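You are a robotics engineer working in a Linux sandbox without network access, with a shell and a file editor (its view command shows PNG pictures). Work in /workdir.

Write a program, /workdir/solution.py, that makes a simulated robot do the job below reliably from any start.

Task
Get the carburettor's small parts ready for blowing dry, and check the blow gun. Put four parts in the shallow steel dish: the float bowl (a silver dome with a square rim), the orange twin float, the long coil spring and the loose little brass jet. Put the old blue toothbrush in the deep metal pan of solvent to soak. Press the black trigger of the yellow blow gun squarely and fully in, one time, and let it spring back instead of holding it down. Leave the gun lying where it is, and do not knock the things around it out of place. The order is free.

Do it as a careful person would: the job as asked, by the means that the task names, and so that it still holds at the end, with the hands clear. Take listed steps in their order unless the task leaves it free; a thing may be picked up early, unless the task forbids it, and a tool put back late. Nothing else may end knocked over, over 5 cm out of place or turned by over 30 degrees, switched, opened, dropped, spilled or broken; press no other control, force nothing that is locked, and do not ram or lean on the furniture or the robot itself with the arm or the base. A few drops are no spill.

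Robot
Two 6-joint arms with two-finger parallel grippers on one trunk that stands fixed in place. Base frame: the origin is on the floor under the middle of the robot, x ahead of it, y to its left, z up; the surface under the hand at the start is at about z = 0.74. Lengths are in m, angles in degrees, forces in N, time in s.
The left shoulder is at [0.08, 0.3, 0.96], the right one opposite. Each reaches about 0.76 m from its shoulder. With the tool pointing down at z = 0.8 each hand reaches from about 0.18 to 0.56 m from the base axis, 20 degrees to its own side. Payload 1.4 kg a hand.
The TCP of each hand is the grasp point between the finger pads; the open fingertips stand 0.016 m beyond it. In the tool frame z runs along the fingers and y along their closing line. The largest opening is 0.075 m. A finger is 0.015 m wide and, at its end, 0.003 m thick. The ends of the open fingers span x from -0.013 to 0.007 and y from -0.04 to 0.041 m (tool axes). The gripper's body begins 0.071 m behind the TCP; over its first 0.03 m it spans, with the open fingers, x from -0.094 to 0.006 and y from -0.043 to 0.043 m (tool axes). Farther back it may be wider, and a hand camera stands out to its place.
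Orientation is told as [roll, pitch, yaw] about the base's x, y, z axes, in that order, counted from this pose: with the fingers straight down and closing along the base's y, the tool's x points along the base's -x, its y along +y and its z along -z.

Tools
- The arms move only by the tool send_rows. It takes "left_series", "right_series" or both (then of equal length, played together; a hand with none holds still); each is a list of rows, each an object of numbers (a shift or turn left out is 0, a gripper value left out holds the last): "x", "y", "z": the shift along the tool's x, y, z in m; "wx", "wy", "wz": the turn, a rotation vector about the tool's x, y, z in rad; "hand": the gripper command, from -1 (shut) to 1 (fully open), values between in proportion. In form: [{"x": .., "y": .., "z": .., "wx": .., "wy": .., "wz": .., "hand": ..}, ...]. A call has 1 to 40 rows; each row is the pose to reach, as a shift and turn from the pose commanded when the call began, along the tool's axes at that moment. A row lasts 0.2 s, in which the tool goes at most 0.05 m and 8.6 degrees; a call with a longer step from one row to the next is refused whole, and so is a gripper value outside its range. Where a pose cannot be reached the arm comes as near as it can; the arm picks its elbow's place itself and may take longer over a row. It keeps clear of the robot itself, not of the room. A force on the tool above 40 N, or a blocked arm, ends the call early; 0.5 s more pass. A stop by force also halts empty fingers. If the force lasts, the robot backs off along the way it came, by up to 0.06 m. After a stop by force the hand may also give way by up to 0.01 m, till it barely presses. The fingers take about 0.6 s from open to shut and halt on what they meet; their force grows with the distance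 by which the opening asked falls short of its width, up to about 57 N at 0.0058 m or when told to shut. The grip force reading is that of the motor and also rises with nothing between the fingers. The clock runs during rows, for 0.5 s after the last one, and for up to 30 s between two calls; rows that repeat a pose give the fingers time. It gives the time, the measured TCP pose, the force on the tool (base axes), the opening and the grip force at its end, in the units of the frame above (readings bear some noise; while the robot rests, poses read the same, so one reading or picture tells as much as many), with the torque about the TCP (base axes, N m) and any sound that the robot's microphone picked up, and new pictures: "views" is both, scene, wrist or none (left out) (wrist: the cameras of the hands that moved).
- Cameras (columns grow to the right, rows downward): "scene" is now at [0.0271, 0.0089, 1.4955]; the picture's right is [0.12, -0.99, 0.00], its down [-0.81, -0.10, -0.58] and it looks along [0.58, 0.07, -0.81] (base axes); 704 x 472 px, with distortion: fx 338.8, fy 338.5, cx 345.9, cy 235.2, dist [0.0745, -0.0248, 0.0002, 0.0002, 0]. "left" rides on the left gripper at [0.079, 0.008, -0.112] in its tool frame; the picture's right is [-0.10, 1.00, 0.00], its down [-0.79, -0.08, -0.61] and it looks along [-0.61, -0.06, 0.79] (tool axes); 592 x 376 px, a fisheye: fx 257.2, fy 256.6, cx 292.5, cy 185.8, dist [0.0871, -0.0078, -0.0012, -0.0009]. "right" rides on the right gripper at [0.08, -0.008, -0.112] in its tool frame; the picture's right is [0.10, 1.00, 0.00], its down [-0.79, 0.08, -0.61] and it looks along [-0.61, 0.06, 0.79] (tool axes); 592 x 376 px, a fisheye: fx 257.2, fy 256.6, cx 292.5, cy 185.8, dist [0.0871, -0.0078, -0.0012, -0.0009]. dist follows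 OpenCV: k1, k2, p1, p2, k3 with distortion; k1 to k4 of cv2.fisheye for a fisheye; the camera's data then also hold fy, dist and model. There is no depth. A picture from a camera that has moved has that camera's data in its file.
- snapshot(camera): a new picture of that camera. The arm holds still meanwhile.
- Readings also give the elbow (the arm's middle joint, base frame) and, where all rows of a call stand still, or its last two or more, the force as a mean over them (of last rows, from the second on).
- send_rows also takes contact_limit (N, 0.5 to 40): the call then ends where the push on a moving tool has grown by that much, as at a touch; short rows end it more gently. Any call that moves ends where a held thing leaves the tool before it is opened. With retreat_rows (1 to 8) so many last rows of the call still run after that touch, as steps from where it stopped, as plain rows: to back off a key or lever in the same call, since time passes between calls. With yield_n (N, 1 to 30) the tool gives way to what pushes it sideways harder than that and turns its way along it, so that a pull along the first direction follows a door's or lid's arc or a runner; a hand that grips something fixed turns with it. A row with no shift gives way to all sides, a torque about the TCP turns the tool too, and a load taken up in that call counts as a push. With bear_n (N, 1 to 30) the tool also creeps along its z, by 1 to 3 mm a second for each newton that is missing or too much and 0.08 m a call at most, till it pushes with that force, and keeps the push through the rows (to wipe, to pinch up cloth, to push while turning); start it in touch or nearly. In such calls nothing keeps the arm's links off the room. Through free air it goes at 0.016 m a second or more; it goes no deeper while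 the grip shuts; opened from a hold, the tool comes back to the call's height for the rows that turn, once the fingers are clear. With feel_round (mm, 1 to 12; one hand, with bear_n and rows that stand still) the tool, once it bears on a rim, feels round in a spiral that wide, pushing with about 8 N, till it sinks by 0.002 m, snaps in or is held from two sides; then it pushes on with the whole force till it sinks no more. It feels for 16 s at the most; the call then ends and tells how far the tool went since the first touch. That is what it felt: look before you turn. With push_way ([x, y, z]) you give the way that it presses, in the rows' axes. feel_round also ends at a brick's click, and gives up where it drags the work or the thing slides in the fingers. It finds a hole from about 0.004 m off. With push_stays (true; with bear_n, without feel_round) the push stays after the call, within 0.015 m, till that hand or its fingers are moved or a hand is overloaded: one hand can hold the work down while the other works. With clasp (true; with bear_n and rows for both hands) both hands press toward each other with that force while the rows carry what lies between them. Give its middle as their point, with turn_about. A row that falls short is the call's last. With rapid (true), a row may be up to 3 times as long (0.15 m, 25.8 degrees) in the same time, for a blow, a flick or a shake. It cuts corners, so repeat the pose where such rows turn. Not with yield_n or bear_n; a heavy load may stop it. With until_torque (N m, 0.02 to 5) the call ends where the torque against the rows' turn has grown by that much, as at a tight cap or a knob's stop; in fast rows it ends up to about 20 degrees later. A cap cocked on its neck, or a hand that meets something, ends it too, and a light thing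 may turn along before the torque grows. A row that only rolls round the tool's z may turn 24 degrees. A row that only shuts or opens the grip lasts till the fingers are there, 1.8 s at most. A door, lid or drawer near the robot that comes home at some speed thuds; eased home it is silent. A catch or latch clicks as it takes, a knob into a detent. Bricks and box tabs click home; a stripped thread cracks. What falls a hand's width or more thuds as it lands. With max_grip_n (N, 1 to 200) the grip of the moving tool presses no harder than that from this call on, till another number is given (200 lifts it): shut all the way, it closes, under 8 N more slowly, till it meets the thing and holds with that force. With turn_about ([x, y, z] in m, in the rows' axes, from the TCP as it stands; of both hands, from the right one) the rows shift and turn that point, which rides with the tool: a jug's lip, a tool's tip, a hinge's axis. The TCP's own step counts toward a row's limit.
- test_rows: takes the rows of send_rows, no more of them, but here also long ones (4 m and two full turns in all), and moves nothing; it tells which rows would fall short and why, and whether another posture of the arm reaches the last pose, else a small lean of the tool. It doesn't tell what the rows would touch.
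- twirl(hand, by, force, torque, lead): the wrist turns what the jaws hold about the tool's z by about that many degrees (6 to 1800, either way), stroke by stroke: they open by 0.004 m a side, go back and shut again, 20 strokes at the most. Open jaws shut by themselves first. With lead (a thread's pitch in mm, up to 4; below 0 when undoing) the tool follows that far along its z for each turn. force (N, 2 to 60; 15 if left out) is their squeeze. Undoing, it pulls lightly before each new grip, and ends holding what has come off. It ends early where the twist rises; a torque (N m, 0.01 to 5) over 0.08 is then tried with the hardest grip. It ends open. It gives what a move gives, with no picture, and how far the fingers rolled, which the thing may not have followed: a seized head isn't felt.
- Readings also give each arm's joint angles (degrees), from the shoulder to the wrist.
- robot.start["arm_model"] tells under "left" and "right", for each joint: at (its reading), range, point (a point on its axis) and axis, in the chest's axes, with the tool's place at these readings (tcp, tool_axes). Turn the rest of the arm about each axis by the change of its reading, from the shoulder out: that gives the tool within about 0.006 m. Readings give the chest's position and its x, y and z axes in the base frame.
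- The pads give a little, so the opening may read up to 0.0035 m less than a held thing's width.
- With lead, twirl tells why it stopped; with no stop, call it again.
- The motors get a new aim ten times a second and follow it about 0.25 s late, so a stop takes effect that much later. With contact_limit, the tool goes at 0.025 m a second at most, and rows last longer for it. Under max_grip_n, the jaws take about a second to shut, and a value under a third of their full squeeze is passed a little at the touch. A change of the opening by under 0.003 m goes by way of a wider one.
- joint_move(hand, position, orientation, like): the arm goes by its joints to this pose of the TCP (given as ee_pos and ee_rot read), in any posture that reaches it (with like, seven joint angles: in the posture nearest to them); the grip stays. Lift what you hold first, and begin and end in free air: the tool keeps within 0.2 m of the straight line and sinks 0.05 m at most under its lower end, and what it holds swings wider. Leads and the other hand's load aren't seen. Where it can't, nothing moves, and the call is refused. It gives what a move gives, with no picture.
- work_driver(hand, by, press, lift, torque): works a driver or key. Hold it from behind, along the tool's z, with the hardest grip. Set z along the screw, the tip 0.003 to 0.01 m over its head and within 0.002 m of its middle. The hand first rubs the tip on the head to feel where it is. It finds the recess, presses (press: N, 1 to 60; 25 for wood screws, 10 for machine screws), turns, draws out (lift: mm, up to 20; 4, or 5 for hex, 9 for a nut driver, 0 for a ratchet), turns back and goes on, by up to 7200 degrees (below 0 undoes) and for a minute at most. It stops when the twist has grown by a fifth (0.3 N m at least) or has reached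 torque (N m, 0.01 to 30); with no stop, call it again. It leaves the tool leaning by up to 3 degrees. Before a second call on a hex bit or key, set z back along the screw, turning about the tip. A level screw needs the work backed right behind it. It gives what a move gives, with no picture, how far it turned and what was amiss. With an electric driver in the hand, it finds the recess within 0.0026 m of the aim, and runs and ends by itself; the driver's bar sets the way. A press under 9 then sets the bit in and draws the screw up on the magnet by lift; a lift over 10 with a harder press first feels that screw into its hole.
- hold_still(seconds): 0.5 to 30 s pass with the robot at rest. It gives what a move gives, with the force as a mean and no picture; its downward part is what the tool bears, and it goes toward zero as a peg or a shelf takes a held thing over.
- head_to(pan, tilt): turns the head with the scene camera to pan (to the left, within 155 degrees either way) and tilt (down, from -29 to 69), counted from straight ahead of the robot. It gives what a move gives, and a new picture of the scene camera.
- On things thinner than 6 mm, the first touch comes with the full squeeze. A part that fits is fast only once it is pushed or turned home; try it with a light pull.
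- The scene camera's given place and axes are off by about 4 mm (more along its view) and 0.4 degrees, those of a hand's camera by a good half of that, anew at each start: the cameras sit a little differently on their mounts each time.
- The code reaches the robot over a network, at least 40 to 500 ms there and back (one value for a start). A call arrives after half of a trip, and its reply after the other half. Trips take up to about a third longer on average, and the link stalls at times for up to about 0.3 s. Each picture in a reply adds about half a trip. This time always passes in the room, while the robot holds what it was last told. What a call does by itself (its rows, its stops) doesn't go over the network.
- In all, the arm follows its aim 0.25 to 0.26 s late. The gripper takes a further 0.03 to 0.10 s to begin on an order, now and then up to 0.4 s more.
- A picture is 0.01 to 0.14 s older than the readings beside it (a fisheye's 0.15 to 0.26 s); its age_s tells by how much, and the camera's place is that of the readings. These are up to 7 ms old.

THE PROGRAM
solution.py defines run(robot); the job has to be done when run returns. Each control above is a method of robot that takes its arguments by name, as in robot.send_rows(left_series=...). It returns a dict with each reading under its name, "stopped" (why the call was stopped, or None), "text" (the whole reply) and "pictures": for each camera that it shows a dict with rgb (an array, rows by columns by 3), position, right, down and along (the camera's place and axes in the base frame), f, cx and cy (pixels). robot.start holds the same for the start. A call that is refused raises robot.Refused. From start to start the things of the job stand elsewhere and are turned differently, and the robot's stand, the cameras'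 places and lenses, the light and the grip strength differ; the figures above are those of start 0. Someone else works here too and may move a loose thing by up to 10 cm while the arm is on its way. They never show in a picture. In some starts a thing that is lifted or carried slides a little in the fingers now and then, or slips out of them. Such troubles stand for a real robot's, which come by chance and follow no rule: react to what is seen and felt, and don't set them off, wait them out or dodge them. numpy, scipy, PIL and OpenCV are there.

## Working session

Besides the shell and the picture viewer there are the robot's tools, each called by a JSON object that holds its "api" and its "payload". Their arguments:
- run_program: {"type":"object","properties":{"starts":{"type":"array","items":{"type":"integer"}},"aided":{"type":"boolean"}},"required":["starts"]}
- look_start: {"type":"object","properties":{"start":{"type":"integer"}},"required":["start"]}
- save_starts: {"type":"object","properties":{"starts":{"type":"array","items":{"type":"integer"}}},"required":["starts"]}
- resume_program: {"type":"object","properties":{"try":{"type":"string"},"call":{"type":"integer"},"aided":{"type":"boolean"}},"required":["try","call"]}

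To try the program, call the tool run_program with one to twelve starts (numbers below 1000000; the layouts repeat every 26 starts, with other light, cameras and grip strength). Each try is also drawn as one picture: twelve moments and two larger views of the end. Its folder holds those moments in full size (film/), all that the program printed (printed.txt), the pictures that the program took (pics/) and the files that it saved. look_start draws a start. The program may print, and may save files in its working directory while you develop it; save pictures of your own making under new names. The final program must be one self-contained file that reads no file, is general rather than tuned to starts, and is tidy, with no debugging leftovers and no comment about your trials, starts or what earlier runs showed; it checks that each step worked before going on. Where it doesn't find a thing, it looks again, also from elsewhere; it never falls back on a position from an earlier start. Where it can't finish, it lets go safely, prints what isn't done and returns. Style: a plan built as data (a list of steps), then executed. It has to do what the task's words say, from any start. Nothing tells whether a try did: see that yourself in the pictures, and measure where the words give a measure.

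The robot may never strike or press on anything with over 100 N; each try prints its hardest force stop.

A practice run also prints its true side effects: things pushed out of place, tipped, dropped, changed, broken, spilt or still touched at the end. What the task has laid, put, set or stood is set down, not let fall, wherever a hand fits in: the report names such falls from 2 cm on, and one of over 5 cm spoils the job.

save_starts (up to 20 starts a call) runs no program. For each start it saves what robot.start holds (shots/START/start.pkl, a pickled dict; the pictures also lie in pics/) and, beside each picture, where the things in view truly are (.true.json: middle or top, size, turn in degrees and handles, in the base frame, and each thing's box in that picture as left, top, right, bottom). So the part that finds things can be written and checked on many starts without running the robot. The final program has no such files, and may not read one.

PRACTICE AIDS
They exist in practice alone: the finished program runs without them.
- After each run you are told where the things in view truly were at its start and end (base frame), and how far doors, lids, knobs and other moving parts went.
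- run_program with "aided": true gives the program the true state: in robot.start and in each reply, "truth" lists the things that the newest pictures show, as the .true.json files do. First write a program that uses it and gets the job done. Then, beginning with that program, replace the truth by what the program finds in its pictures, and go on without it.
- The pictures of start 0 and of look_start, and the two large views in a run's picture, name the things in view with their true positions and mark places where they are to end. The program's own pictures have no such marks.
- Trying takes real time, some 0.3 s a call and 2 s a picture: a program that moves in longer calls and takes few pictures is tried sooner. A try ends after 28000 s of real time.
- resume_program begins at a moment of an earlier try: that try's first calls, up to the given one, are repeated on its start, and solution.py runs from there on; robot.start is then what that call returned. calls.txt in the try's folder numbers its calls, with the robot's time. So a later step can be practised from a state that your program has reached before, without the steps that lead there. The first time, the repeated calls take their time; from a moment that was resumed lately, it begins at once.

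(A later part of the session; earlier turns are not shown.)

{"api": "run_program", "payload": {"starts": [182,183,184,185,186,187,188,189,190,191,192,205]}}

```text
start 182: the program ran to its end; ended at 447 s after 172 calls; force stops 0; side effects: none; picture: runs/033_start182/film.png
truly, at the start (base frame, m): float bowl middle [0.35, -0.236, 0.76], turned 43.0 degrees; steel parts dish middle [0.45, -0.08, 0.761], turned -90.0 degrees; twin float middle [0.713, -0.186, 0.749], turned 4.0 degrees; slide spring middle [0.325, -0.146, 0.748], turned -166.0 degrees; main jet middle [0.346, 0.03, 0.743], turned -90.0 degrees; old toothbrush middle [0.635, 0.193, 0.748], turned -164.0 degrees; wash pan middle [0.692, 0.003, 0.791], turned 138.0 degrees; blow gun trigger middle [0.414, 0.138, 0.75], turned to -0.0 degrees (shut 0.0, open 18.0); fallen leaf middle [0.255, -0.158, 0.742], turned -125.0 degrees; fallen leaf middle [0.32, -0.07, 0.742], turned 153.0 degrees; blow gun middle [0.4, 0.119, 0.75], turned -91.0 degrees; sweet wrapper middle [0.533, -0.241, 0.74], its own corners [[0.511, -0.244, 0.74], [0.549, -0.255, 0.74], [0.554, -0.238, 0.74], [0.516, -0.226, 0.74]], 100% lying open
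truly, at the end (base frame, m): float bowl middle [0.47, -0.091, 0.774], turned -31.0 degrees; steel parts dish middle [0.45, -0.08, 0.761], turned -90.0 degrees; twin float middle [0.438, -0.05, 0.763], turned 120.0 degrees; slide spring middle [0.412, -0.087, 0.762], turned -76.0 degrees; main jet middle [0.445, -0.123, 0.757], turned -104.0 degrees; old toothbrush middle [0.694, -0.01, 0.791], turned 23.0 degrees; wash pan middle [0.692, 0.003, 0.791], turned 138.0 degrees; blow gun trigger middle [0.414, 0.142, 0.75], turned to -0.0 degrees (shut 0.0, open 18.0); vice jaw middle [0.21, 0.53, 0.81], slid to 0.0 (shut 0.0, open 0.08); fallen leaf middle [0.255, -0.158, 0.742], turned -125.0 degrees; blow gun middle [0.399, 0.123, 0.75], turned -94.0 degrees; pebble middle [0.512, -0.253, 0.742], turned -40.0 degrees; sweet wrapper middle [0.533, -0.241, 0.74], its own corners [[0.511, -0.244, 0.74], [0.549, -0.255, 0.74], [0.554, -0.238, 0.74], [0.516, -0.226, 0.74]], 100% lying open; fallen leaf middle [0.32, -0.07, 0.742], turned 153.0 degrees
truly, parts that move: blow gun trigger turns from 0 (shut) to 18 (open) degrees: -0 at the start, -0 to -0 on the way, -0 at the end; vice jaw slides from 0 (shut) to 80 (open) mm: 0 at the start, 0 to 0 on the way, 0 at the end; vice screw bar turns from 0 (shut) to 200 (open) degrees: 0 at the start, 0 to 0 on the way, 0 at the end
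All done.

start 183: the program ran to its end; ended at 354 s after 151 calls; force stops 0; side effects: none; picture: runs/033_start183/film.png
truly, at the start (base frame, m): float bowl middle [0.42, -0.23, 0.76], turned -90.0 degrees; steel parts dish middle [0.45, -0.08, 0.761], turned -90.0 degrees; twin float middle [0.58, -0.197, 0.749], turned -90.0 degrees; slide spring middle [0.34, -0.16, 0.748], turned 0.0 degrees; main jet middle [0.346, 0.03, 0.743], turned -90.0 degrees; old toothbrush middle [0.6, 0.2, 0.748], turned 0.0 degrees; wash pan middle [0.65, -0.02, 0.791], turned -90.0 degrees; blow gun trigger middle [0.414, 0.138, 0.75], turned to -0.0 degrees (shut 0.0, open 18.0); blow gun middle [0.4, 0.119, 0.75], turned -91.0 degrees; vice jaw middle [0.21, 0.53, 0.81], slid to 0.0 (shut 0.0, open 0.08); vice screw bar middle [0.135, 0.53, 0.786], turned to 0.0 degrees (shut 0.0, open 200.0); fallen leaf middle [0.255, -0.158, 0.742], turned -125.0 degrees
truly, at the end (base frame, m): float bowl middle [0.437, -0.068, 0.774], turned -144.0 degrees; steel parts dish middle [0.448, -0.087, 0.761], turned -85.0 degrees; twin float middle [0.48, -0.1, 0.763], turned 143.0 degrees; slide spring middle [0.433, -0.12, 0.762], turned -24.0 degrees; main jet middle [0.404, -0.082, 0.757], turned 23.0 degrees; old toothbrush middle [0.663, -0.014, 0.791], turned -81.0 degrees; wash pan middle [0.65, -0.02, 0.791], turned -90.0 degrees; blow gun trigger middle [0.414, 0.141, 0.75], turned to -0.0 degrees (shut 0.0, open 18.0); vice jaw middle [0.21, 0.53, 0.81], slid to 0.0 (shut 0.0, open 0.08); fallen leaf middle [0.255, -0.158, 0.742], turned -125.0 degrees; blow gun middle [0.399, 0.123, 0.75], turned -94.0 degrees; sweet wrapper middle [0.533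, -0.241, 0.74], its own corners [[0.511, -0.244, 0.74], [0.549, -0.255, 0.74], [0.554, -0.238, 0.74], [0.516, -0.226, 0.74]], 100% lying open
truly, parts that move: blow gun trigger turns from 0 (shut) to 18 (open) degrees: -0 at the start, -0 to -0 on the way, -0 at the end; vice jaw slides from 0 (shut) to 80 (open) mm: 0 at the start, 0 to 0 on the way, 0 at the end; vice screw bar turns from 0 (shut) to 200 (open) degrees: 0 at the start, 0 to 0 on the way, 0 at the end
All done.

start 184: the program ran to its end; ended at 404 s after 155 calls; force stops 0; side effects: none; picture: runs/033_start184/film.png
truly, at the start (base frame, m): float bowl middle [0.22, -0.173, 0.76], turned 138.0 degrees; steel parts dish middle [0.35, 0.02, 0.761], turned -90.0 degrees; twin float middle [0.51, -0.225, 0.749], turned -32.0 degrees; slide spring middle [0.224, -0.073, 0.748], turned -14.0 degrees; main jet middle [0.246, 0.13, 0.743], turned -90.0 degrees; old toothbrush middle [0.406, 0.27, 0.748], turned 98.0 degrees; wash pan middle [0.59, 0.149, 0.791], turned -3.0 degrees; blow gun trigger middle [0.314, 0.238, 0.75], turned to -0.0 degrees (shut 0.0, open 18.0); pebble middle [0.412, -0.153, 0.742], turned -40.0 degrees; sweet wrapper middle [0.433, -0.141, 0.74], its own corners [[0.411, -0.144, 0.74], [0.449, -0.155, 0.74], [0.455, -0.138, 0.74], [0.416, -0.126, 0.74]], 100% lying open; blow gun middle [0.3, 0.219, 0.75], turned -91.0 degrees; fallen leaf middle [0.22, 0.03, 0.742], turned 153.0 degrees; fallen leaf middle [0.155, -0.058, 0.742], turned -125.0 degrees
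truly, at the end (base frame, m): float bowl middle [0.369, 0.004, 0.774], turned -32.0 degrees; steel parts dish middle [0.352, 0.021, 0.761], turned -90.0 degrees; twin float middle [0.358, 0.054, 0.763], turned 75.0 degrees; slide spring middle [0.318, 0.017, 0.762], turned 75.0 degrees; main jet middle [0.398, 0.031, 0.757], turned 99.0 degrees; old toothbrush middle [0.588, 0.142, 0.791], turned 140.0 degrees; wash pan middle [0.59, 0.149, 0.791], turned -3.0 degrees; blow gun trigger middle [0.315, 0.242, 0.75], turned to -0.0 degrees (shut 0.0, open 18.0); blow gun middle [0.301, 0.223, 0.75], turned -92.0 degrees; vice jaw middle [0.11, 0.63, 0.81], slid to 0.0 (shut 0.0, open 0.08); vice screw bar middle [0.035, 0.63, 0.786], turned to 0.0 degrees (shut 0.0, open 200.0); pebble middle [0.412, -0.153, 0.742], turned -40.0 degrees; sweet wrapper middle [0.433, -0.141, 0.74], its own corners [[0.411, -0.144, 0.74], [0.449, -0.155, 0.74], [0.455, -0.138, 0.74], [0.416, -0.126, 0.74]], 100% lying open
truly, parts that move: blow gun trigger turns from 0 (shut) to 18 (open) degrees: -0 at the start, -0 to -0 on the way, -0 at the end; vice jaw slides from 0 (shut) to 80 (open) mm: 0 at the start, 0 to 0 on the way, 0 at the end; vice screw bar turns from 0 (shut) to 200 (open) degrees: 0 at the start, 0 to 0 on the way, 0 at the end
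All done.

start 185: the program ran to its end; ended at 363 s after 146 calls; force stops 0; side effects: none; picture: runs/033_start185/film.png
truly, at the start (base frame, m): float bowl middle [0.259, -0.178, 0.76], turned -65.0 degrees; steel parts dish middle [0.4, -0.03, 0.761], turned -90.0 degrees; twin float middle [0.613, -0.243, 0.749], turned 49.0 degrees; slide spring middle [0.357, -0.176, 0.748], turned -21.0 degrees; main jet middle [0.296, 0.08, 0.743], turned -90.0 degrees; old toothbrush middle [0.534, 0.256, 0.748], turned 9.0 degrees; wash pan middle [0.69, -0.009, 0.791], turned 79.0 degrees; blow gun trigger middle [0.364, 0.188, 0.75], turned to -0.0 degrees (shut 0.0, open 18.0); pebble middle [0.462, -0.203, 0.742], turned -40.0 degrees; sweet wrapper middle [0.483, -0.191, 0.74], its own corners [[0.461, -0.194, 0.74], [0.499, -0.205, 0.74], [0.505, -0.188, 0.74], [0.466, -0.176, 0.74]], 100% lying open; fallen leaf middle [0.205, -0.108, 0.742], turned -125.0 degrees; blow gun middle [0.35, 0.169, 0.75], turned -91.0 degrees; fallen leaf middle [0.27, -0.02, 0.742], turned 153.0 degrees
truly, at the end (base frame, m): float bowl middle [0.389, -0.008, 0.774], turned -150.0 degrees; steel parts dish middle [0.4, -0.03, 0.761], turned -90.0 degrees; twin float middle [0.434, -0.047, 0.763], turned -28.0 degrees; slide spring middle [0.39, -0.068, 0.762], turned -15.0 degrees; main jet middle [0.442, -0.01, 0.757], turned -145.0 degrees; old toothbrush middle [0.683, -0.006, 0.79], turned 31.0 degrees; wash pan middle [0.69, -0.009, 0.791], turned 79.0 degrees; blow gun trigger middle [0.365, 0.191, 0.75], turned to -0.0 degrees (shut 0.0, open 18.0); vice jaw middle [0.16, 0.58, 0.81], slid to 0.0 (shut 0.0, open 0.08); blow gun middle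 [0.35, 0.172, 0.75], turned -92.0 degrees; fallen leaf middle [0.205, -0.108, 0.742], turned -125.0 degrees; pebble middle [0.462, -0.203, 0.742], turned -40.0 degrees; sweet wrapper middle [0.483, -0.191, 0.74], its own corners [[0.461, -0.194, 0.74], [0.499, -0.205, 0.74], [0.505, -0.188, 0.74], [0.466, -0.176, 0.74]], 100% lying open
truly, parts that move: blow gun trigger turns from 0 (shut) to 18 (open) degrees: -0 at the start, -0 to -0 on the way, -0 at the end; vice jaw slides from 0 (shut) to 80 (open) mm: 0 at the start, 0 to 0 on the way, 0 at the end; vice screw bar turns from 0 (shut) to 200 (open) degrees: 0 at the start, 0 to 0 on the way, 0 at the end
All done.

start 186: the program ran to its end; ended at 435 s after 181 calls; force stops 0; side effects: none; picture: runs/033_start186/film.png
truly, at the start (base frame, m): float bowl middle [0.415, -0.177, 0.76], turned 144.0 degrees; steel parts dish middle [0.5, -0.03, 0.761], turned -90.0 degrees; twin float middle [0.695, -0.243, 0.749], turned 152.0 degrees; slide spring middle [0.332, -0.229, 0.748], turned 100.0 degrees; main jet middle [0.396, 0.08, 0.743], turned -90.0 degrees; old toothbrush middle [0.743, 0.231, 0.748], turned 169.0 degrees; wash pan middle [0.776, -0.02, 0.791], turned 122.0 degrees; blow gun trigger middle [0.464, 0.188, 0.75], turned to -0.0 degrees (shut 0.0, open 18.0); blow gun middle [0.45, 0.169, 0.75], turned -91.0 degrees; vice jaw middle [0.26, 0.58, 0.81], slid to 0.0 (shut 0.0, open 0.08); vice screw bar middle [0.185, 0.58, 0.786], turned to 0.0 degrees (shut 0.0, open 200.0); fallen leaf middle [0.37, -0.02, 0.742], turned 153.0 degrees
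truly, at the end (base frame, m): float bowl middle [0.477, -0.019, 0.774], turned 61.0 degrees; steel parts dish middle [0.5, -0.03, 0.761], turned -90.0 degrees; twin float middle [0.513, -0.064, 0.763], turned 137.0 degrees; slide spring middle [0.537, -0.015, 0.762], turned 106.0 degrees; main jet middle [0.478, -0.071, 0.757], turned -120.0 degrees; old toothbrush middle [0.771, -0.018, 0.789], turned 22.0 degrees; wash pan middle [0.776, -0.02, 0.791], turned 122.0 degrees; blow gun trigger middle [0.463, 0.192, 0.75], turned to -0.0 degrees (shut 0.0, open 18.0); vice jaw middle [0.26, 0.58, 0.81], slid to 0.0 (shut 0.0, open 0.08); vice screw bar middle [0.185, 0.58, 0.786], turned to 0.0 degrees (shut 0.0, open 200.0); blow gun middle [0.447, 0.173, 0.75], turned -94.0 degrees; fallen leaf middle [0.305, -0.108, 0.742], turned -125.0 degrees
truly, parts that move: blow gun trigger turns from 0 (shut) to 18 (open) degrees: -0 at the start, -0 to -0 on the way, -0 at the end; vice jaw slides from 0 (shut) to 80 (open) mm: 0 at the start, 0 to 0 on the way, 0 at the end; vice screw bar turns from 0 (shut) to 200 (open) degrees: 0 at the start, 0 to 0 on the way, 0 at the end
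All done.

start 187: the program ran to its end; ended at 447 s after 176 calls; force stops 0; side effects: none; picture: runs/033_start187/film.png
truly, at the start (base frame, m): float bowl middle [0.34, -0.18, 0.76], turned -88.0 degrees; steel parts dish middle [0.4, -0.03, 0.761], turned -90.0 degrees; twin float middle [0.561, -0.176, 0.749], turned 9.0 degrees; slide spring middle [0.273, -0.168, 0.748], turned -117.0 degrees; main jet middle [0.296, 0.08, 0.743], turned -90.0 degrees; old toothbrush middle [0.647, 0.204, 0.748], turned -147.0 degrees; wash pan middle [0.679, -0.025, 0.791], turned -173.0 degrees; blow gun trigger middle [0.364, 0.188, 0.75], turned to -0.0 degrees (shut 0.0, open 18.0); blow gun middle [0.35, 0.169, 0.75], turned -91.0 degrees; pebble middle [0.462, -0.203, 0.742], turned -40.0 degrees; sweet wrapper middle [0.483, -0.191, 0.74], its own corners [[0.461, -0.194, 0.74], [0.499, -0.205, 0.74], [0.505, -0.188, 0.74], [0.466, -0.176, 0.74]], 100% lying open; fallen leaf middle [0.205, -0.108, 0.742], turned -125.0 degrees; fallen leaf middle [0.27, -0.02, 0.742], turned 153.0 degrees; vice jaw middle [0.16, 0.58, 0.81], slid to 0.0 (shut 0.0, open 0.08); bottle cap middle [0.82, 0.25, 0.933], turned -90.0 degrees; solvent bottle middle [0.82, 0.25, 0.839], turned -90.0 degrees
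truly, at the end (base frame, m): float bowl middle [0.415, -0.042, 0.774], turned -119.0 degrees; steel parts dish middle [0.4, -0.03, 0.761], turned -90.0 degrees; twin float middle [0.392, 0.01, 0.763], turned 107.0 degrees; slide spring middle [0.363, -0.033, 0.762], turned -74.0 degrees; main jet middle [0.428, -0.002, 0.757], turned 60.0 degrees; old toothbrush middle [0.677, -0.029, 0.788], turned 31.0 degrees; wash pan middle [0.679, -0.025, 0.791], turned -173.0 degrees; blow gun trigger middle [0.366, 0.192, 0.75], turned to -0.0 degrees (shut 0.0, open 18.0); vice jaw middle [0.16, 0.58, 0.81], slid to 0.0 (shut 0.0, open 0.08); blow gun middle [0.351, 0.173, 0.75], turned -92.0 degrees; pebble middle [0.462, -0.203, 0.742], turned -40.0 degrees; fallen leaf middle [0.205, -0.108, 0.742], turned -125.0 degrees; sweet wrapper middle [0.483, -0.191, 0.74], its own corners [[0.461, -0.194, 0.74], [0.499, -0.205, 0.74], [0.505, -0.188, 0.74], [0.466, -0.176, 0.74]], 100% lying open
truly, parts that move: blow gun trigger turns from 0 (shut) to 18 (open) degrees: -0 at the start, -0 to -0 on the way, -0 at the end; vice jaw slides from 0 (shut) to 80 (open) mm: 0 at the start, 0 to 0 on the way, 0 at the end; vice screw bar turns from 0 (shut) to 200 (open) degrees: 0 at the start, 0 to 0 on the way, 0 at the end
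All done.

start 188: the program ran to its end; ended at 454 s after 171 calls; force stops 0; side effects: none; picture: runs/033_start188/film.png
truly, at the start (base frame, m): float bowl middle [0.42, -0.23, 0.76], turned -90.0 degrees; steel parts dish middle [0.45, -0.08, 0.761], turned -90.0 degrees; twin float middle [0.58, -0.197, 0.749], turned -90.0 degrees; slide spring middle [0.34, -0.16, 0.748], turned 0.0 degrees; main jet middle [0.346, 0.03, 0.743], turned -90.0 degrees; old toothbrush middle [0.6, 0.2, 0.748], turned 0.0 degrees; wash pan middle [0.65, -0.02, 0.791], turned -90.0 degrees; blow gun trigger middle [0.414, 0.138, 0.75], turned to -0.0 degrees (shut 0.0, open 18.0); blow gun middle [0.4, 0.119, 0.75], turned -91.0 degrees; fallen leaf middle [0.32, -0.07, 0.742], turned 153.0 degrees; fallen leaf middle [0.255, -0.158, 0.742], turned -125.0 degrees
truly, at the end (base frame, m): float bowl middle [0.441, -0.066, 0.774], turned 31.0 degrees; steel parts dish middle [0.45, -0.08, 0.761], turned -90.0 degrees; twin float middle [0.48, -0.098, 0.765], turned 150.0 degrees; slide spring middle [0.429, -0.111, 0.762], turned -29.0 degrees; main jet middle [0.483, -0.048, 0.757], turned 45.0 degrees; old toothbrush middle [0.653, -0.016, 0.789], turned -87.0 degrees; wash pan middle [0.65, -0.02, 0.791], turned -90.0 degrees; blow gun trigger middle [0.415, 0.141, 0.75], turned to -0.0 degrees (shut 0.0, open 18.0); vice jaw middle [0.21, 0.53, 0.81], slid to 0.0 (shut 0.0, open 0.08); fallen leaf middle [0.255, -0.158, 0.742], turned -125.0 degrees; blow gun middle [0.4, 0.122, 0.75], turned -92.0 degrees; sweet wrapper middle [0.533, -0.241, 0.74], its own corners [[0.511, -0.244, 0.74], [0.549, -0.255, 0.74], [0.554, -0.238, 0.74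], [0.516, -0.226, 0.74]], 100% lying open; fallen leaf middle [0.32, -0.07, 0.742], turned 153.0 degrees
truly, parts that move: blow gun trigger turns from 0 (shut) to 18 (open) degrees: -0 at the start, -0 to -0 on the way, -0 at the end; vice jaw slides from 0 (shut) to 80 (open) mm: 0 at the start, 0 to 0 on the way, 0 at the end; vice screw bar turns from 0 (shut) to 200 (open) degrees: 0 at the start, 0 to 0 on the way, 0 at the end
While trying to put the toothbrush in the solvent: the brush is not in the fingers.
All done.

start 189: the program ran to its end; ended at 390 s after 161 calls; force stops 0; side effects: none; picture: runs/033_start189/film.png
truly, at the start (base frame, m): float bowl middle [0.274, -0.193, 0.76], turned -177.0 degrees; steel parts dish middle [0.4, -0.03, 0.761], turned -90.0 degrees; twin float middle [0.587, -0.264, 0.749], turned 172.0 degrees; slide spring middle [0.393, -0.21, 0.748], turned -12.0 degrees; main jet middle [0.296, 0.08, 0.743], turned -90.0 degrees; old toothbrush middle [0.51, 0.192, 0.748], turned -50.0 degrees; wash pan middle [0.682, -0.054, 0.791], turned -110.0 degrees; blow gun trigger middle [0.364, 0.188, 0.75], turned to -0.0 degrees (shut 0.0, open 18.0); blow gun middle [0.35, 0.169, 0.75], turned -91.0 degrees; fallen leaf middle [0.205, -0.108, 0.742], turned -125.0 degrees; fallen leaf middle [0.27, -0.02, 0.742], turned 153.0 degrees; vice jaw middle [0.16, 0.58, 0.81], slid to 0.0 (shut 0.0, open 0.08); sweet wrapper middle [0.483, -0.191, 0.74], its own corners [[0.461, -0.194, 0.74], [0.499, -0.205, 0.74], [0.505, -0.188, 0.74], [0.466, -0.176, 0.74]], 100% lying open; vice screw bar middle [0.085, 0.58, 0.786], turned to 0.0 degrees (shut 0.0, open 200.0); bottle cap middle [0.82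, 0.25, 0.933], turned -90.0 degrees; solvent bottle middle [0.82, 0.25, 0.839], turned -90.0 degrees
truly, at the end (base frame, m): float bowl middle [0.417, -0.041, 0.774], turned 60.0 degrees; steel parts dish middle [0.401, -0.029, 0.761], turned -91.0 degrees; twin float middle [0.393, 0.007, 0.763], turned -47.0 degrees; slide spring middle [0.367, -0.046, 0.762], turned -60.0 degrees; main jet middle [0.429, 0.011, 0.757], turned 42.0 degrees; old toothbrush middle [0.681, -0.051, 0.787], turned -84.0 degrees; wash pan middle [0.682, -0.054, 0.791], turned -110.0 degrees; blow gun trigger middle [0.364, 0.19, 0.75], turned to -0.0 degrees (shut 0.0, open 18.0); vice jaw middle [0.16, 0.58, 0.81], slid to 0.0 (shut 0.0, open 0.08); blow gun middle [0.349, 0.171, 0.75], turned -93.0 degrees; fallen leaf middle [0.205, -0.108, 0.742], turned -125.0 degrees; pebble middle [0.462, -0.203, 0.742], turned -40.0 degrees; sweet wrapper middle [0.483, -0.191, 0.74], its own corners [[0.461, -0.194, 0.74], [0.499, -0.205, 0.74], [0.505, -0.188, 0.74], [0.466, -0.176, 0.74]], 100% lying open
truly, parts that move: blow gun trigger turns from 0 (shut) to 18 (open) degrees: -0 at the start, -0 to -0 on the way, -0 at the end; vice jaw slides from 0 (shut) to 80 (open) mm: 0 at the start, 0 to 0 on the way, 0 at the end; vice screw bar turns from 0 (shut) to 200 (open) degrees: 0 at the start, 0 to 0 on the way, 0 at the end
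All done.

start 190: the program ran to its end; ended at 396 s after 152 calls; force stops 0; side effects: none; picture: runs/033_start190/film.png
truly, at the start (base frame, m): float bowl middle [0.352, -0.139, 0.76], turned 60.0 degrees; steel parts dish middle [0.4, 0.02, 0.761], turned -90.0 degrees; twin float middle [0.55, -0.16, 0.749], turned -34.0 degrees; slide spring middle [0.232, -0.116, 0.748], turned -122.0 degrees; main jet middle [0.296, 0.13, 0.743], turned -90.0 degrees; old toothbrush middle [0.518, 0.27, 0.748], turned -171.0 degrees; wash pan middle [0.669, 0.048, 0.791], turned -80.0 degrees; blow gun trigger middle [0.364, 0.238, 0.75], turned to -0.0 degrees (shut 0.0, open 18.0); pebble middle [0.462, -0.153, 0.742], turned -40.0 degrees; sweet wrapper middle [0.483, -0.141, 0.74], its own corners [[0.461, -0.144, 0.74], [0.499, -0.155, 0.74], [0.505, -0.138, 0.74], [0.466, -0.126, 0.74]], 100% lying open; fallen leaf middle [0.27, 0.03, 0.742], turned 153.0 degrees; blow gun middle [0.35, 0.219, 0.75], turned -91.0 degrees; fallen leaf middle [0.205, -0.058, 0.742], turned -125.0 degrees
truly, at the end (base frame, m): float bowl middle [0.42, 0.007, 0.774], turned 60.0 degrees; steel parts dish middle [0.4, 0.02, 0.761], turned -90.0 degrees; twin float middle [0.394, 0.054, 0.763], turned 105.0 degrees; slide spring middle [0.369, 0.014, 0.762], turned -75.0 degrees; main jet middle [0.432, 0.054, 0.757], turned 61.0 degrees; old toothbrush middle [0.671, 0.054, 0.791], turned -172.0 degrees; wash pan middle [0.669, 0.048, 0.791], turned -80.0 degrees; blow gun trigger middle [0.365, 0.242, 0.75], turned to -0.0 degrees (shut 0.0, open 18.0); blow gun middle [0.35, 0.223, 0.75], turned -92.0 degrees; pebble middle [0.462, -0.153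, 0.742], turned -40.0 degrees
truly, parts that move: blow gun trigger turns from 0 (shut) to 18 (open) degrees: -0 at the start, -0 to -0 on the way, -0 at the end; vice jaw slides from 0 (shut) to 80 (open) mm: 0 at the start, 0 to 0 on the way, 0 at the end; vice screw bar turns from 0 (shut) to 200 (open) degrees: 0 at the start, 0 to 0 on the way, 0 at the end
All done.

start 191: the program ran to its end; ended at 477 s after 190 calls; force stops 0; side effects: none; picture: runs/033_start191/film.png
truly, at the start (base frame, m): float bowl middle [0.384, -0.113, 0.76], turned 89.0 degrees; steel parts dish middle [0.5, -0.03, 0.761], turned -90.0 degrees; twin float middle [0.708, -0.252, 0.749], turned 140.0 degrees; slide spring middle [0.403, -0.229, 0.748], turned -76.0 degrees; main jet middle [0.396, 0.08, 0.743], turned -90.0 degrees; old toothbrush middle [0.715, 0.207, 0.748], turned -175.0 degrees; wash pan middle [0.761, 0.033, 0.791], turned 78.0 degrees; blow gun trigger middle [0.464, 0.188, 0.75], turned to -0.0 degrees (shut 0.0, open 18.0); blow gun middle [0.45, 0.169, 0.75], turned -91.0 degrees; vice jaw middle [0.26, 0.58, 0.81], slid to 0.0 (shut 0.0, open 0.08); vice screw bar middle [0.185, 0.58, 0.786], turned to 0.0 degrees (shut 0.0, open 200.0); fallen leaf middle [0.37, -0.02, 0.742], turned 153.0 degrees
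truly, at the end (base frame, m): float bowl middle [0.497, -0.007, 0.774], turned 28.0 degrees; steel parts dish middle [0.5, -0.03, 0.761], turned -90.0 degrees; twin float middle [0.529, -0.045, 0.763], turned 121.0 degrees; slide spring middle [0.485, -0.066, 0.762], turned 165.0 degrees; main jet middle [0.453, -0.027, 0.757], turned 13.0 degrees; old toothbrush middle [0.758, 0.032, 0.786], turned 24.0 degrees; wash pan middle [0.761, 0.033, 0.791], turned 78.0 degrees; blow gun trigger middle [0.465, 0.191, 0.75], turned to -0.0 degrees (shut 0.0, open 18.0); vice jaw middle [0.26, 0.58, 0.81], slid to 0.0 (shut 0.0, open 0.08); vice screw bar middle [0.185, 0.58, 0.786], turned to 0.0 degrees (shut 0.0, open 200.0); blow gun middle [0.45, 0.172, 0.75], turned -92.0 degrees; fallen leaf middle [0.305, -0.108, 0.742], turned -125.0 degrees
truly, parts that move: blow gun trigger turns from 0 (shut) to 18 (open) degrees: -0 at the start, -0 to -0 on the way, -0 at the end; vice jaw slides from 0 (shut) to 80 (open) mm: 0 at the start, 0 to 0 on the way, 0 at the end; vice screw bar turns from 0 (shut) to 200 (open) degrees: 0 at the start, 0 to 0 on the way, 0 at the end
All done.

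start 192: the program ran to its end; ended at 440 s after 174 calls; force stops 0; side effects: none; picture: runs/033_start192/film.png
truly, at the start (base frame, m): float bowl middle [0.345, -0.235, 0.76], turned -102.0 degrees; steel parts dish middle [0.4, -0.08, 0.761], turned -90.0 degrees; twin float middle [0.589, -0.328, 0.749], turned 104.0 degrees; slide spring middle [0.252, -0.147, 0.748], turned 118.0 degrees; main jet middle [0.296, 0.03, 0.743], turned -90.0 degrees; old toothbrush middle [0.596, 0.158, 0.748], turned -31.0 degrees; wash pan middle [0.687, -0.075, 0.791], turned 169.0 degrees; blow gun trigger middle [0.364, 0.138, 0.75], turned to -0.0 degrees (shut 0.0, open 18.0); fallen leaf middle [0.205, -0.158, 0.742], turned -125.0 degrees; fallen leaf middle [0.27, -0.07, 0.742], turned 153.0 degrees; blow gun middle [0.35, 0.119, 0.75], turned -91.0 degrees; vice jaw middle [0.16, 0.53, 0.81], slid to 0.0 (shut 0.0, open 0.08); sweet wrapper middle [0.483, -0.241, 0.74], its own corners [[0.461, -0.244, 0.74], [0.499, -0.255, 0.74], [0.504, -0.238, 0.74], [0.466, -0.226, 0.74]], 100% lying open; vice screw bar middle [0.085, 0.53, 0.786], turned to 0.0 degrees (shut 0.0, open 200.0)
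truly, at the end (base frame, m): float bowl middle [0.422, -0.089, 0.774], turned -120.0 degrees; steel parts dish middle [0.4, -0.08, 0.761], turned -90.0 degrees; twin float middle [0.392, -0.046, 0.763], turned -45.0 degrees; slide spring middle [0.358, -0.074, 0.762], turned 85.0 degrees; main jet middle [0.378, -0.117, 0.757], turned -120.0 degrees; old toothbrush middle [0.683, -0.071, 0.789], turned -89.0 degrees; wash pan middle [0.687, -0.075, 0.791], turned 169.0 degrees; blow gun trigger middle [0.364, 0.139, 0.75], turned to -0.0 degrees (shut 0.0, open 18.0); vice jaw middle [0.16, 0.53, 0.81], slid to 0.0 (shut 0.0, open 0.08); fallen leaf middle [0.205, -0.158, 0.742], turned -125.0 degrees; blow gun middle [0.349, 0.12, 0.75], turned -92.0 degrees; pebble middle [0.462, -0.253, 0.742], turned -40.0 degrees; sweet wrapper middle [0.483, -0.241, 0.74], its own corners [[0.461, -0.244, 0.74], [0.499, -0.255, 0.74], [0.504, -0.238, 0.74], [0.466, -0.226, 0.74]], 100% lying open; fallen leaf middle [0.27, -0.07, 0.742], turned 153.0 degrees
truly, parts that move: blow gun trigger turns from 0 (shut) to 18 (open) degrees: -0 at the start, -0 to -0 on the way, -0 at the end; vice jaw slides from 0 (shut) to 80 (open) mm: 0 at the start, 0 to 0 on the way, 0 at the end; vice screw bar turns from 0 (shut) to 200 (open) degrees: 0 at the start, 0 to 0 on the way, 0 at the end
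While trying to put the jet in the dish: the jet sits oddly in the fingers.
All done.

start 205: the program ran to its end; ended at 469 s after 183 calls; force stops 0; side effects: none; picture: runs/033_start205/film.png
truly, at the start (base frame, m): float bowl middle [0.444, -0.227, 0.76], turned -131.0 degrees; steel parts dish middle [0.45, -0.08, 0.761], turned -90.0 degrees; twin float middle [0.58, -0.259, 0.749], turned -95.0 degrees; slide spring middle [0.341, -0.197, 0.748], turned 91.0 degrees; main jet middle [0.346, 0.03, 0.743], turned -90.0 degrees; old toothbrush middle [0.702, 0.207, 0.748], turned -150.0 degrees; wash pan middle [0.746, -0.068, 0.791], turned -77.0 degrees; blow gun trigger middle [0.414, 0.138, 0.75], turned to -0.0 degrees (shut 0.0, open 18.0); blow gun middle [0.4, 0.119, 0.75], turned -91.0 degrees; vice jaw middle [0.21, 0.53, 0.81], slid to 0.0 (shut 0.0, open 0.08); vice screw bar middle [0.135, 0.53, 0.786], turned to 0.0 degrees (shut 0.0, open 200.0); fallen leaf middle [0.255, -0.158, 0.742], turned -125.0 degrees
truly, at the end (base frame, m): float bowl middle [0.471, -0.093, 0.774], turned -119.0 degrees; steel parts dish middle [0.45, -0.08, 0.761], turned -90.0 degrees; twin float middle [0.427, -0.051, 0.763], turned -150.0 degrees; slide spring middle [0.421, -0.099, 0.762], turned 120.0 degrees; main jet middle [0.471, -0.037, 0.757], turned -173.0 degrees; old toothbrush middle [0.743, -0.07, 0.788], turned 26.0 degrees; wash pan middle [0.746, -0.068, 0.791], turned -77.0 degrees; blow gun trigger middle [0.416, 0.141, 0.75], turned to -0.0 degrees (shut 0.0, open 18.0); vice jaw middle [0.21, 0.53, 0.81], slid to 0.0 (shut 0.0, open 0.08); vice screw bar middle [0.135, 0.53, 0.786], turned to 0.0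 degrees (shut 0.0, open 200.0); fallen leaf middle [0.255, -0.158, 0.742], turned -125.0 degrees; blow gun middle [0.401, 0.122, 0.75], turned -91.0 degrees; pebble middle [0.512, -0.253, 0.742], turned -40.0 degrees; sweet wrapper middle [0.533, -0.241, 0.74], its own corners [[0.511, -0.244, 0.74], [0.549, -0.255, 0.74], [0.554, -0.238, 0.74], [0.516, -0.226, 0.74]], 100% lying open
truly, parts that move: blow gun trigger turns from 0 (shut) to 18 (open) degrees: -0 at the start, -0 to -0 on the way, -0 at the end; vice jaw slides from 0 (shut) to 80 (open) mm: 0 at the start, 0 to 0 on the way, 0 at the end; vice screw bar turns from 0 (shut) to 200 (open) degrees: 0 at the start, 0 to 0 on the way, 0 at the end
All done.
```

```bash
cd /workdir && cmp solution.py tmp/final4.py && echo same && wc -l solution.py && ls runs | tail -14 && grep -nE "open\(|pickle|imwrite|truth|np\.save|np\.load|TODO|debug|DEBUG" solution.py; grep -n "#" solution.py | head -100
```

```text
same
1378 solution.py
031_start179
032_start179
033_start182
033_start183
033_start184
033_start185
033_start186
033_start187
033_start188
033_start189
033_start190
033_start191
033_start192
033_start205
806:    def open(self, width):
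1156:        arm.open(WIDEST)
1223:            arm.open(WIDEST)
1226:            arm.open(grip.opening)
1244:                arm.open(grip.opening)
1277:        arm.open(arm.width + RELEASE)
1330:                arm.open(arm.width + 0.02)
20:BENCH = 0.74  # the z of the bench's top
21:STAND_FRONT, STAND_BOTTOM, STAND_TOP = 0.166, 0.797, 0.852  # the robot's stand is a slab that overhangs the bench
23:DOWN = np.diag([-1.0, 1.0, -1.0])  # the tool's axes with the fingers straight down
25:WIDEST = 0.075  # the jaws' largest opening
27:# Things as they lie, as blocks in their own axes; length and width are counted from the middle.
42:# Round vessels: radius at the floor, radius at the rim, height.
51:# ---------------------------------------------------------------- poses
152:# ---------------------------------------------------------------- pictures
345:# ---------------------------------------------------------------- the arm's geometry
347:UPPER, FORE, WRIST = 0.264, 0.2522, 0.074  # the links' lengths
348:KINK = np.radians(13.76)  # the elbow's angle when the arm is straight
349:HAND = np.array([0.044, 0.0, 0.1663])  # from the wrist to the TCP, in tool axes
442:# ---------------------------------------------------------------- choosing grips and places
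477:# Ways to hold: place along the thing, turn in degrees, most askew, width, opening, fingertips' height, cost.
495:SQUEEZE_LINE = -0.0148  # midway between the gun's back and its trigger
496:RELEASE = 0.008  # how far the jaws open to let go
497:HOVER = 0.055  # how high over a grip the hand first looks
510:            # Fingers that both lean and come askew can ride up over a low thing.
526:        # The robot keeps clear of its stand by its own readings, wherever the hand truly is.
618:    # The fingertips are to stay out of the solvent.
664:# ---------------------------------------------------------------- moving an arm
666:# How far friction keeps each joint behind its command while its angle rises or falls.
669:# The share of each joint's remaining miss that the next move makes up for.
727:            # Empty fingers take a while to shut.
754:        # If the arm was held back, its last command lies more than a row away.
849:# ---------------------------------------------------------------- finding things
854:    colour: object  # from brightness, yellowness and redness beyond the bench's: 1 on the thing, 0 off it
855:    outline: float  # the outline's share of the score
856:    level: float  # the height at which the thing is looked for
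857:    symmetry: int  # degrees after which it looks the same again
858:    least: float  # the lowest score that counts
860:    thin: float = None  # if given, patches of the colour that are wider do not count
861:    coloured: int = None  # so many of the first blocks have the colour, else all
877:# A bowl that has turned over rests aslant and is known by its hollow, which has these corners.
881:NEAR = 0.14  # how far round its last place a thing is sought in a picture
882:# Scores as shares of the least: enough for a thing where it is expected, for a hint, and for a find from afar.
996:            # What is out of sight counts against a fit only a little, unless it is most of the thing.
1015:            # The casting is full of ribs and bosses, unlike a sheen or the dish's floor.
1066:        # A glimpse is enough to confirm a known place, but not to correct it.
1091:# ---------------------------------------------------------------- the job
1114:    # Looking
1209:    # Handling
1305:            # A part that slipped into the dish gets its proper place, if it is plain to see and safe to take.
```

View /workdir/runs/033_start188/film.png

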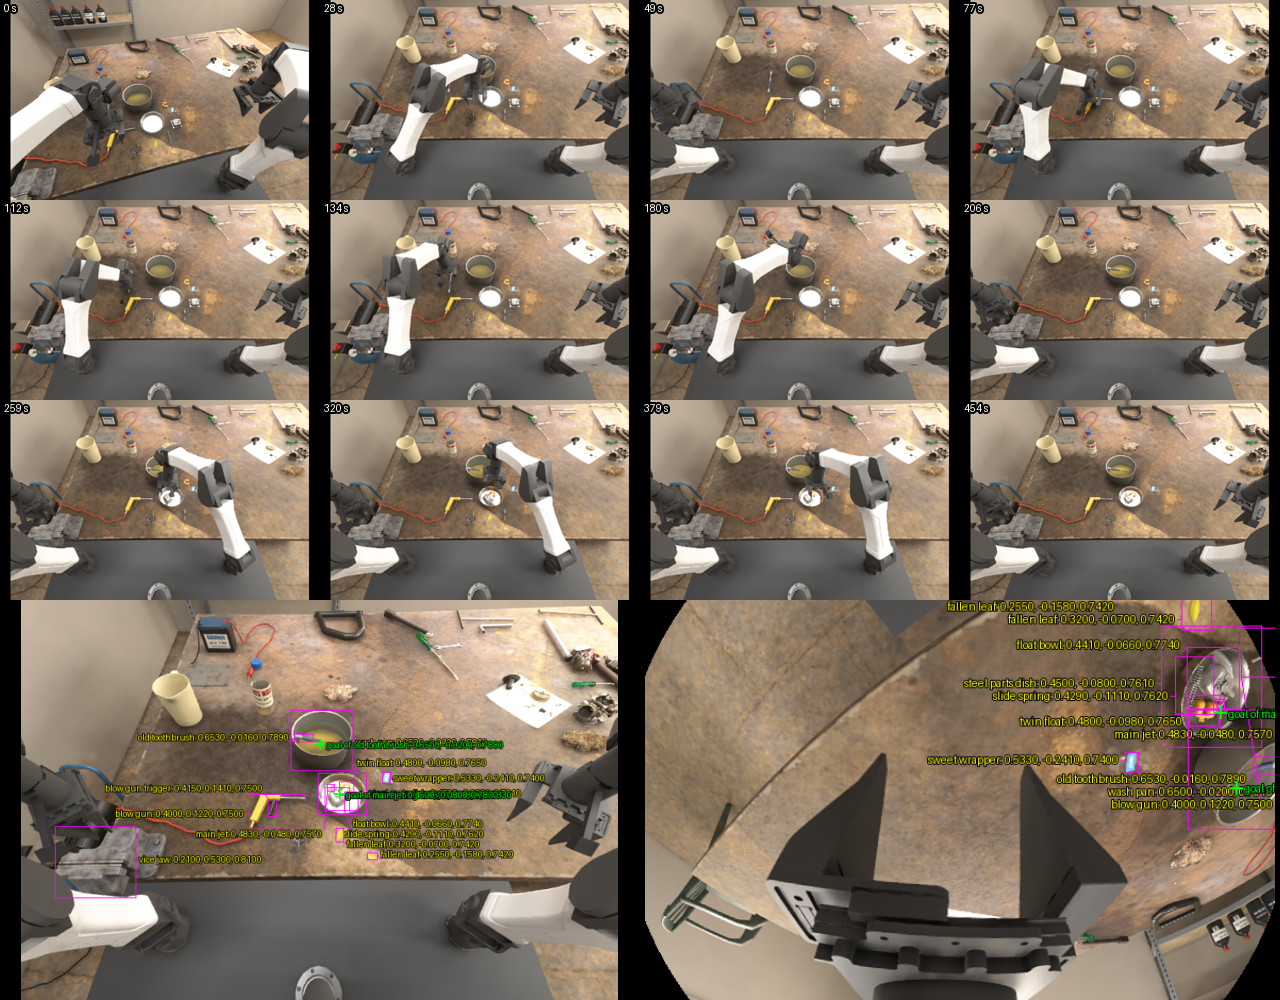

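```bash
cd /workdir && ls runs/033_start188 && cat runs/033_start188/printed.txt && echo ---- && cat runs/033_start183/printed.txt && sed -n 1085,1378p solution.py
```

```text
calls.txt
film
film.png
pics
printed.txt
solution.py
While trying to put the toothbrush in the solvent: the brush is not in the fingers.
All done.
----
All done.
    points = grid(pan.xy - rim, pan.xy + rim, 0.002, height)
    inside = np.linalg.norm(points[..., :2] - pan.xy, axis=2) < rim - 0.005
    yellowness = sample(tones_of(view), view.pixels(points))[inside, 1]
    return (yellowness < np.percentile(yellowness, 20) - 0.11).sum() > 12


# ---------------------------------------------------------------- the job

PARKED = np.radians([-36, -6, 105, 78, 90, 0])
SEARCH_SPOTS = [np.array([x, side * y]) for y, x, side in product((0.13, 0.33), (0.25, 0.38, 0.52, 0.68), (-1, 1))]


class Job:
    """What the robot knows of the bench, and the skills of which the plan is made."""

    def __init__(self, robot):
        self.robot = robot
        self.arms = [Arm(robot, side) for side in SIGN]
        self.bench, self.litter, self.things = None, np.zeros((0, 3)), {}
        self.tried, self.oddly_gripped, self.not_set_down = [], set(), set()

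    def others(self, but=None):
        return [thing for thing in self.things.values() if thing.name != but]

    def park(self, but=None):
        for arm in self.arms:
            if arm is not but and np.abs(arm.joints - PARKED).max() > 0.1:
                arm.travel(arm.poses_at(PARKED), self.others())

    # Looking

    def overview(self):
        """A picture from the head, with the hands and forearms masked."""
        view = View(self.robot.snapshot(camera="scene")["pictures"]["scene"])
        for arm in self.arms:
            forearm = np.linspace(carry(arm.tool, -HAND[None])[0], arm.reply[f"{arm.side}_elbow"], 8)
            for point, radius in zip([*carry(arm.tool, arm.balls[:, :3]), *forearm], [*arm.balls[:, 3], *[0.04] * 8]):
                margin = view.focal[0] * max(radius, 0.006) / np.linalg.norm(point - view.eye)
                blot(view.mask, view.pixels(point[None]), int(margin))
        return view

    def hints(self, view, name):
        """Where a head picture suggests that a thing lies; the spring's coils are too fine for it."""
        found = Search(view, name, self.others(name)).candidates(WORK_LOW, WORK_HIGH) if name != "spring" else []
        return [thing for thing in found if thing.score > HINT]

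    def survey(self):
        """Map the bench with the head camera, and find the things; the hands seek the small ones."""
        self.park()
        self.robot.head_to(pan=0, tilt=60)
        view = self.overview()
        self.bench = BenchMap(view)
        unsure = {}
        for name in NAMES:
            hints = self.hints(view, name)
            if hints and hints[0].score > SURE:
                self.things[name] = hints[0]
            elif name != "bottle":
                unsure[name] = hints
        for name, hints in unsure.items():
            self.scour(name, hints)
        self.litter = litter_spots(view, self.others())

    def seek(self, guess, heading=0.0, dish=None):
        """Hold a hand's camera over a thing's guessed place, and tell whether it is found near there."""
        stands = [(*lookout(arm, guess.xy, heading, self.others()), arm) for arm in self.arms]
        _, goal, arm = min(stands, key=itemgetter(0))
        if goal is None:
            return False
        self.park(but=arm)
        arm.travel(goal, self.others())
        arm.open(WIDEST)
        found = find(arm.look(self.bench), guess, self.others(guess.name), dish)
        if found:
            self.note(found)
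        return bool(found)

    def scour(self, name, hints):
        """Seek a thing at the hints, and then all over the bench."""
        return any(self.seek(Thing(name, xy)) for xy in [*(hint.xy for hint in hints), *SEARCH_SPOTS])

    def locate(self, name):
        """Give a thing as it lies; if that is not known, look near its last place first."""
        if not self.bench:
            raise Trouble("the bench is not mapped")
        old, dish, pan = map(self.things.get, (name, "dish", "pan"))
        if old and old.score:
            return old
        if old and name == "brush" and pan.holds(old, NEAR):
            self.park()
            if brush_soaks(self.overview(), pan):
                self.things[name] = Thing(name, pan.xy, score=SURE)
                return self.things[name]
        if old and name in BLOCKS:
            dish = dish if LOOKS[name].least_in_dish and dish.holds(old, 0.05) else None
            if any(self.seek(old, heading, dish) for heading in (0, 1.2, -1.2)):
                return self.things[name]
        self.park()
        hints = self.hints(self.overview(), name)
        if hints and name in TUBS and hints[0].score > 1:
            self.note(hints[0])
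        elif not self.scour(name, hints):
            raise Trouble(f"the {name} is not to be seen")
        return self.things[name]

    def lies_in(self, name, vessel):
        return self.locate(vessel).holds(self.locate(name))

    def note(self, new):
        """Remember where a thing lies now; what it holds has moved with it."""
        old = self.things.get(new.name, new)
        for inside in filter(old.holds, self.others(new.name)):
            inside.xy = inside.xy + new.xy - old.xy
        self.things[new.name] = new

    def recheck(self, view, name):
        """Find a thing again in a new picture, and tell whether it lies about as was thought."""
        old = self.things[name]
        new = find(view, old, self.others(name), self.things["dish"] if old.foot else None)
        self.note(new or replace(old, score=0))
        if not new:
            raise Trouble(f"the {name} is not where it was")
        return np.linalg.norm(new.xy - old.xy) < 0.012 and abs(new.yaw - old.yaw) < 0.2

    # Handling

    def best_grip(self, name, destination):
        return best_grip(self.arms, self.things[name], self.others(name), self.litter, self.tried, destination(name))

    def approach(self, name, destination):
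        """Bring open fingers down round a thing, with a look at each stage."""
        for _ in range(5):
            _, arm, grip = self.best_grip(name, destination)
            if not grip:
                self.things[name].score = 0
                raise Trouble(f"no hand can take the {name} as it lies")
            self.park(but=arm)
            arm.travel(raised(self.things[name].pose @ grip.taking, HOVER), self.others())
            arm.open(WIDEST)
            if not self.recheck(arm.look(self.bench), name):
                continue
            arm.open(grip.opening)
            arm.move(raised(self.things[name].pose @ grip.taking, 0.025))
            if self.recheck(arm.look(self.bench), name):
                self.things[name].score = 0
                self.tried.append(grip)
                arm.descend(self.things[name].pose @ grip.taking)
                return arm, grip
            arm.rise(0.03)
        raise Trouble(f"the {name} does not stay in one place")

    def transfer(self, name, destination, vessel=None):
        """Pick a thing up and set it down at the foot of the way that destination(name)(arm, grip) gives."""
        arm, grip = self.approach(name, destination)
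        del self.things[name]
        try:
            arm.close(grip)
            if not grip.width / 2 < arm.width < grip.width + 0.006 and name not in self.oddly_gripped:
                self.oddly_gripped.add(name)
                arm.open(grip.opening)
                raise Trouble(f"the {name} sits oddly in the fingers")
            self.not_set_down.add(name)
            arm.rise(0.04)
            self.set_down(arm, self.bring_over(arm, destination, vessel), DISH_FLOOR * (vessel == "dish"))
        finally:
            self.things.setdefault(name, grip.thing_at(arm.tool))

    def bring_over(self, arm, destination, vessel):
        """Carry the load to the top of its way down, and give that way for the vessel as it stands then."""
        for _ in range(4):
            way = destination(arm.grip.name)(arm, arm.grip)[1]
            if way is None:
                break
            arm.travel(way[-1], self.others())
            view = arm.look(self.bench)
            if not vessel:
                return way
            before = self.things[vessel].xy
            if self.recheck(view if vessel == "dish" else self.overview(), vessel):
                return shifted(way, [*(self.things[vessel].xy - before), 0])
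        raise Trouble(f"there is no way to set the {arm.grip.name} down")

    def set_down(self, arm, way, foot=0.0):
        """From the top of a way, lower the load, let it go and come up again."""
        grip = arm.grip
        arm.move(*way[-2:0:-1])
        arm.move(raised(way[0], 0.011))
        self.things[grip.name] = grip.thing_at(way[0], foot)
        self.not_set_down.discard(grip.name)
        if arm.height_over(way[0]) < 0.024:
            with suppress(Trouble):
                arm.move(way[0], to_touch=True)
        arm.open(arm.width + RELEASE)
        arm.move(*way[1:])

    def into_dish(self, name):
        others = self.others(name)
        return partial(way_into_dish, *dish_places(name, self.things["dish"], others), others)

    def into_pan(self, name):
        return partial(way_into_pan, self.things["pan"], self.others(name))

    def lay_handier(self, name, destination, bearable):
        """If a thing lies awkwardly for its way, first lay it down where it is easier to take."""
        direct = self.best_grip(name, destination)[0]
        if direct > bearable:
            others = self.others(name)
            places = regrip_places(self.arms, self.things[name], others, destination(name), self.bench.is_bare)
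            onto_bench = partial(way_onto_bench, *places, others)
            if self.best_grip(name, lambda _: onto_bench)[0] < direct - 1:
                self.transfer(name, lambda _: onto_bench)
                self.locate(name)

    def put(self, name, vessel):
        """Put a thing in a vessel, and see that it lies there."""
        destination, bearable = {"dish": (self.into_dish, 18), "pan": (self.into_pan, 6)}[vessel]
        if not self.lies_in(name, vessel):
            self.lay_handier(name, destination, bearable)
            self.transfer(name, destination, vessel)
        elif vessel == "dish" and name in self.not_set_down:
            # A part that slipped into the dish gets its proper place, if it is plain to see and safe to take.
            self.not_set_down.discard(name)
            if self.things[name].score > 1 and self.best_grip(name, destination)[0] < bearable:
                self.transfer(name, destination, vessel)
        if not self.lies_in(name, vessel):
            raise Trouble(f"the {name} is not in the {vessel}")

    def press_trigger(self, name):
        """Squeeze the trigger against the handle, so that the gun stays put, and let go in the same call."""
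        self.locate(name)
        arm, _ = self.approach(name, lambda _: lambda arm, grip: (0, None))
        with suppress(Trouble):
            arm.send([jaws(0.06), jaws(0.037), jaws(WIDEST)], max_grip_n=30)
        if "click" not in arm.reply["text"]:
            raise Trouble("the trigger did not click")

    def free_hands(self):
        """Put back what a hand still holds, and lift the hands off the bench."""
        for arm in self.arms:
            if arm.grip:
                way = raised(arm.taken_at, WAY_UP)
                arm.travel(way[-1], self.others(arm.grip.name))
                with suppress(Trouble):
                    self.set_down(arm, way)
            if arm.tool[2, 3] < BENCH + 0.05:
                arm.open(arm.width + 0.02)
                arm.rise(HOVER)


@dataclass
class Step:
    text: str
    skill: object
    things: tuple = ()


PLAN = [
    Step("look the bench over", Job.survey),
    Step("press the blow gun's trigger once", Job.press_trigger, ("gun",)),
    Step("put the toothbrush in the solvent", Job.put, ("brush", "pan")),
    Step("put the float bowl in the dish", Job.put, ("bowl", "dish")),
    Step("put the twin float in the dish", Job.put, ("float", "dish")),
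    Step("put the spring in the dish", Job.put, ("spring", "dish")),
    Step("put the jet in the dish", Job.put, ("jet", "dish")),
    Step("take the hands clear", Job.park),
]
AFTER_EACH_ATTEMPT = Step("free the hands", Job.free_hands)
ATTEMPTS = 6


def attempt(job, step):
    """Try a step once, and tell whether it worked."""
    try:
        step.skill(job, *step.things)
    except (Trouble, job.robot.Refused, ValueError, cv2.error) as trouble:
        print(f"While trying to {step.text}: {trouble}.")
        return False
    return True


def carry_out(job, step):
    """Try a step till it works, leaving the hands empty and raised each time."""
    for _ in range(ATTEMPTS):
        done = attempt(job, step)
        any(attempt(job, AFTER_EACH_ATTEMPT) for _ in range(ATTEMPTS))
        if done:
            return True
    return False


def run(robot):
    job = Job(robot)
    undone = [step.text for step in PLAN if not carry_out(job, step)]
    print(f"Not done: {'; '.join(undone)}." if undone else "All done.")
```

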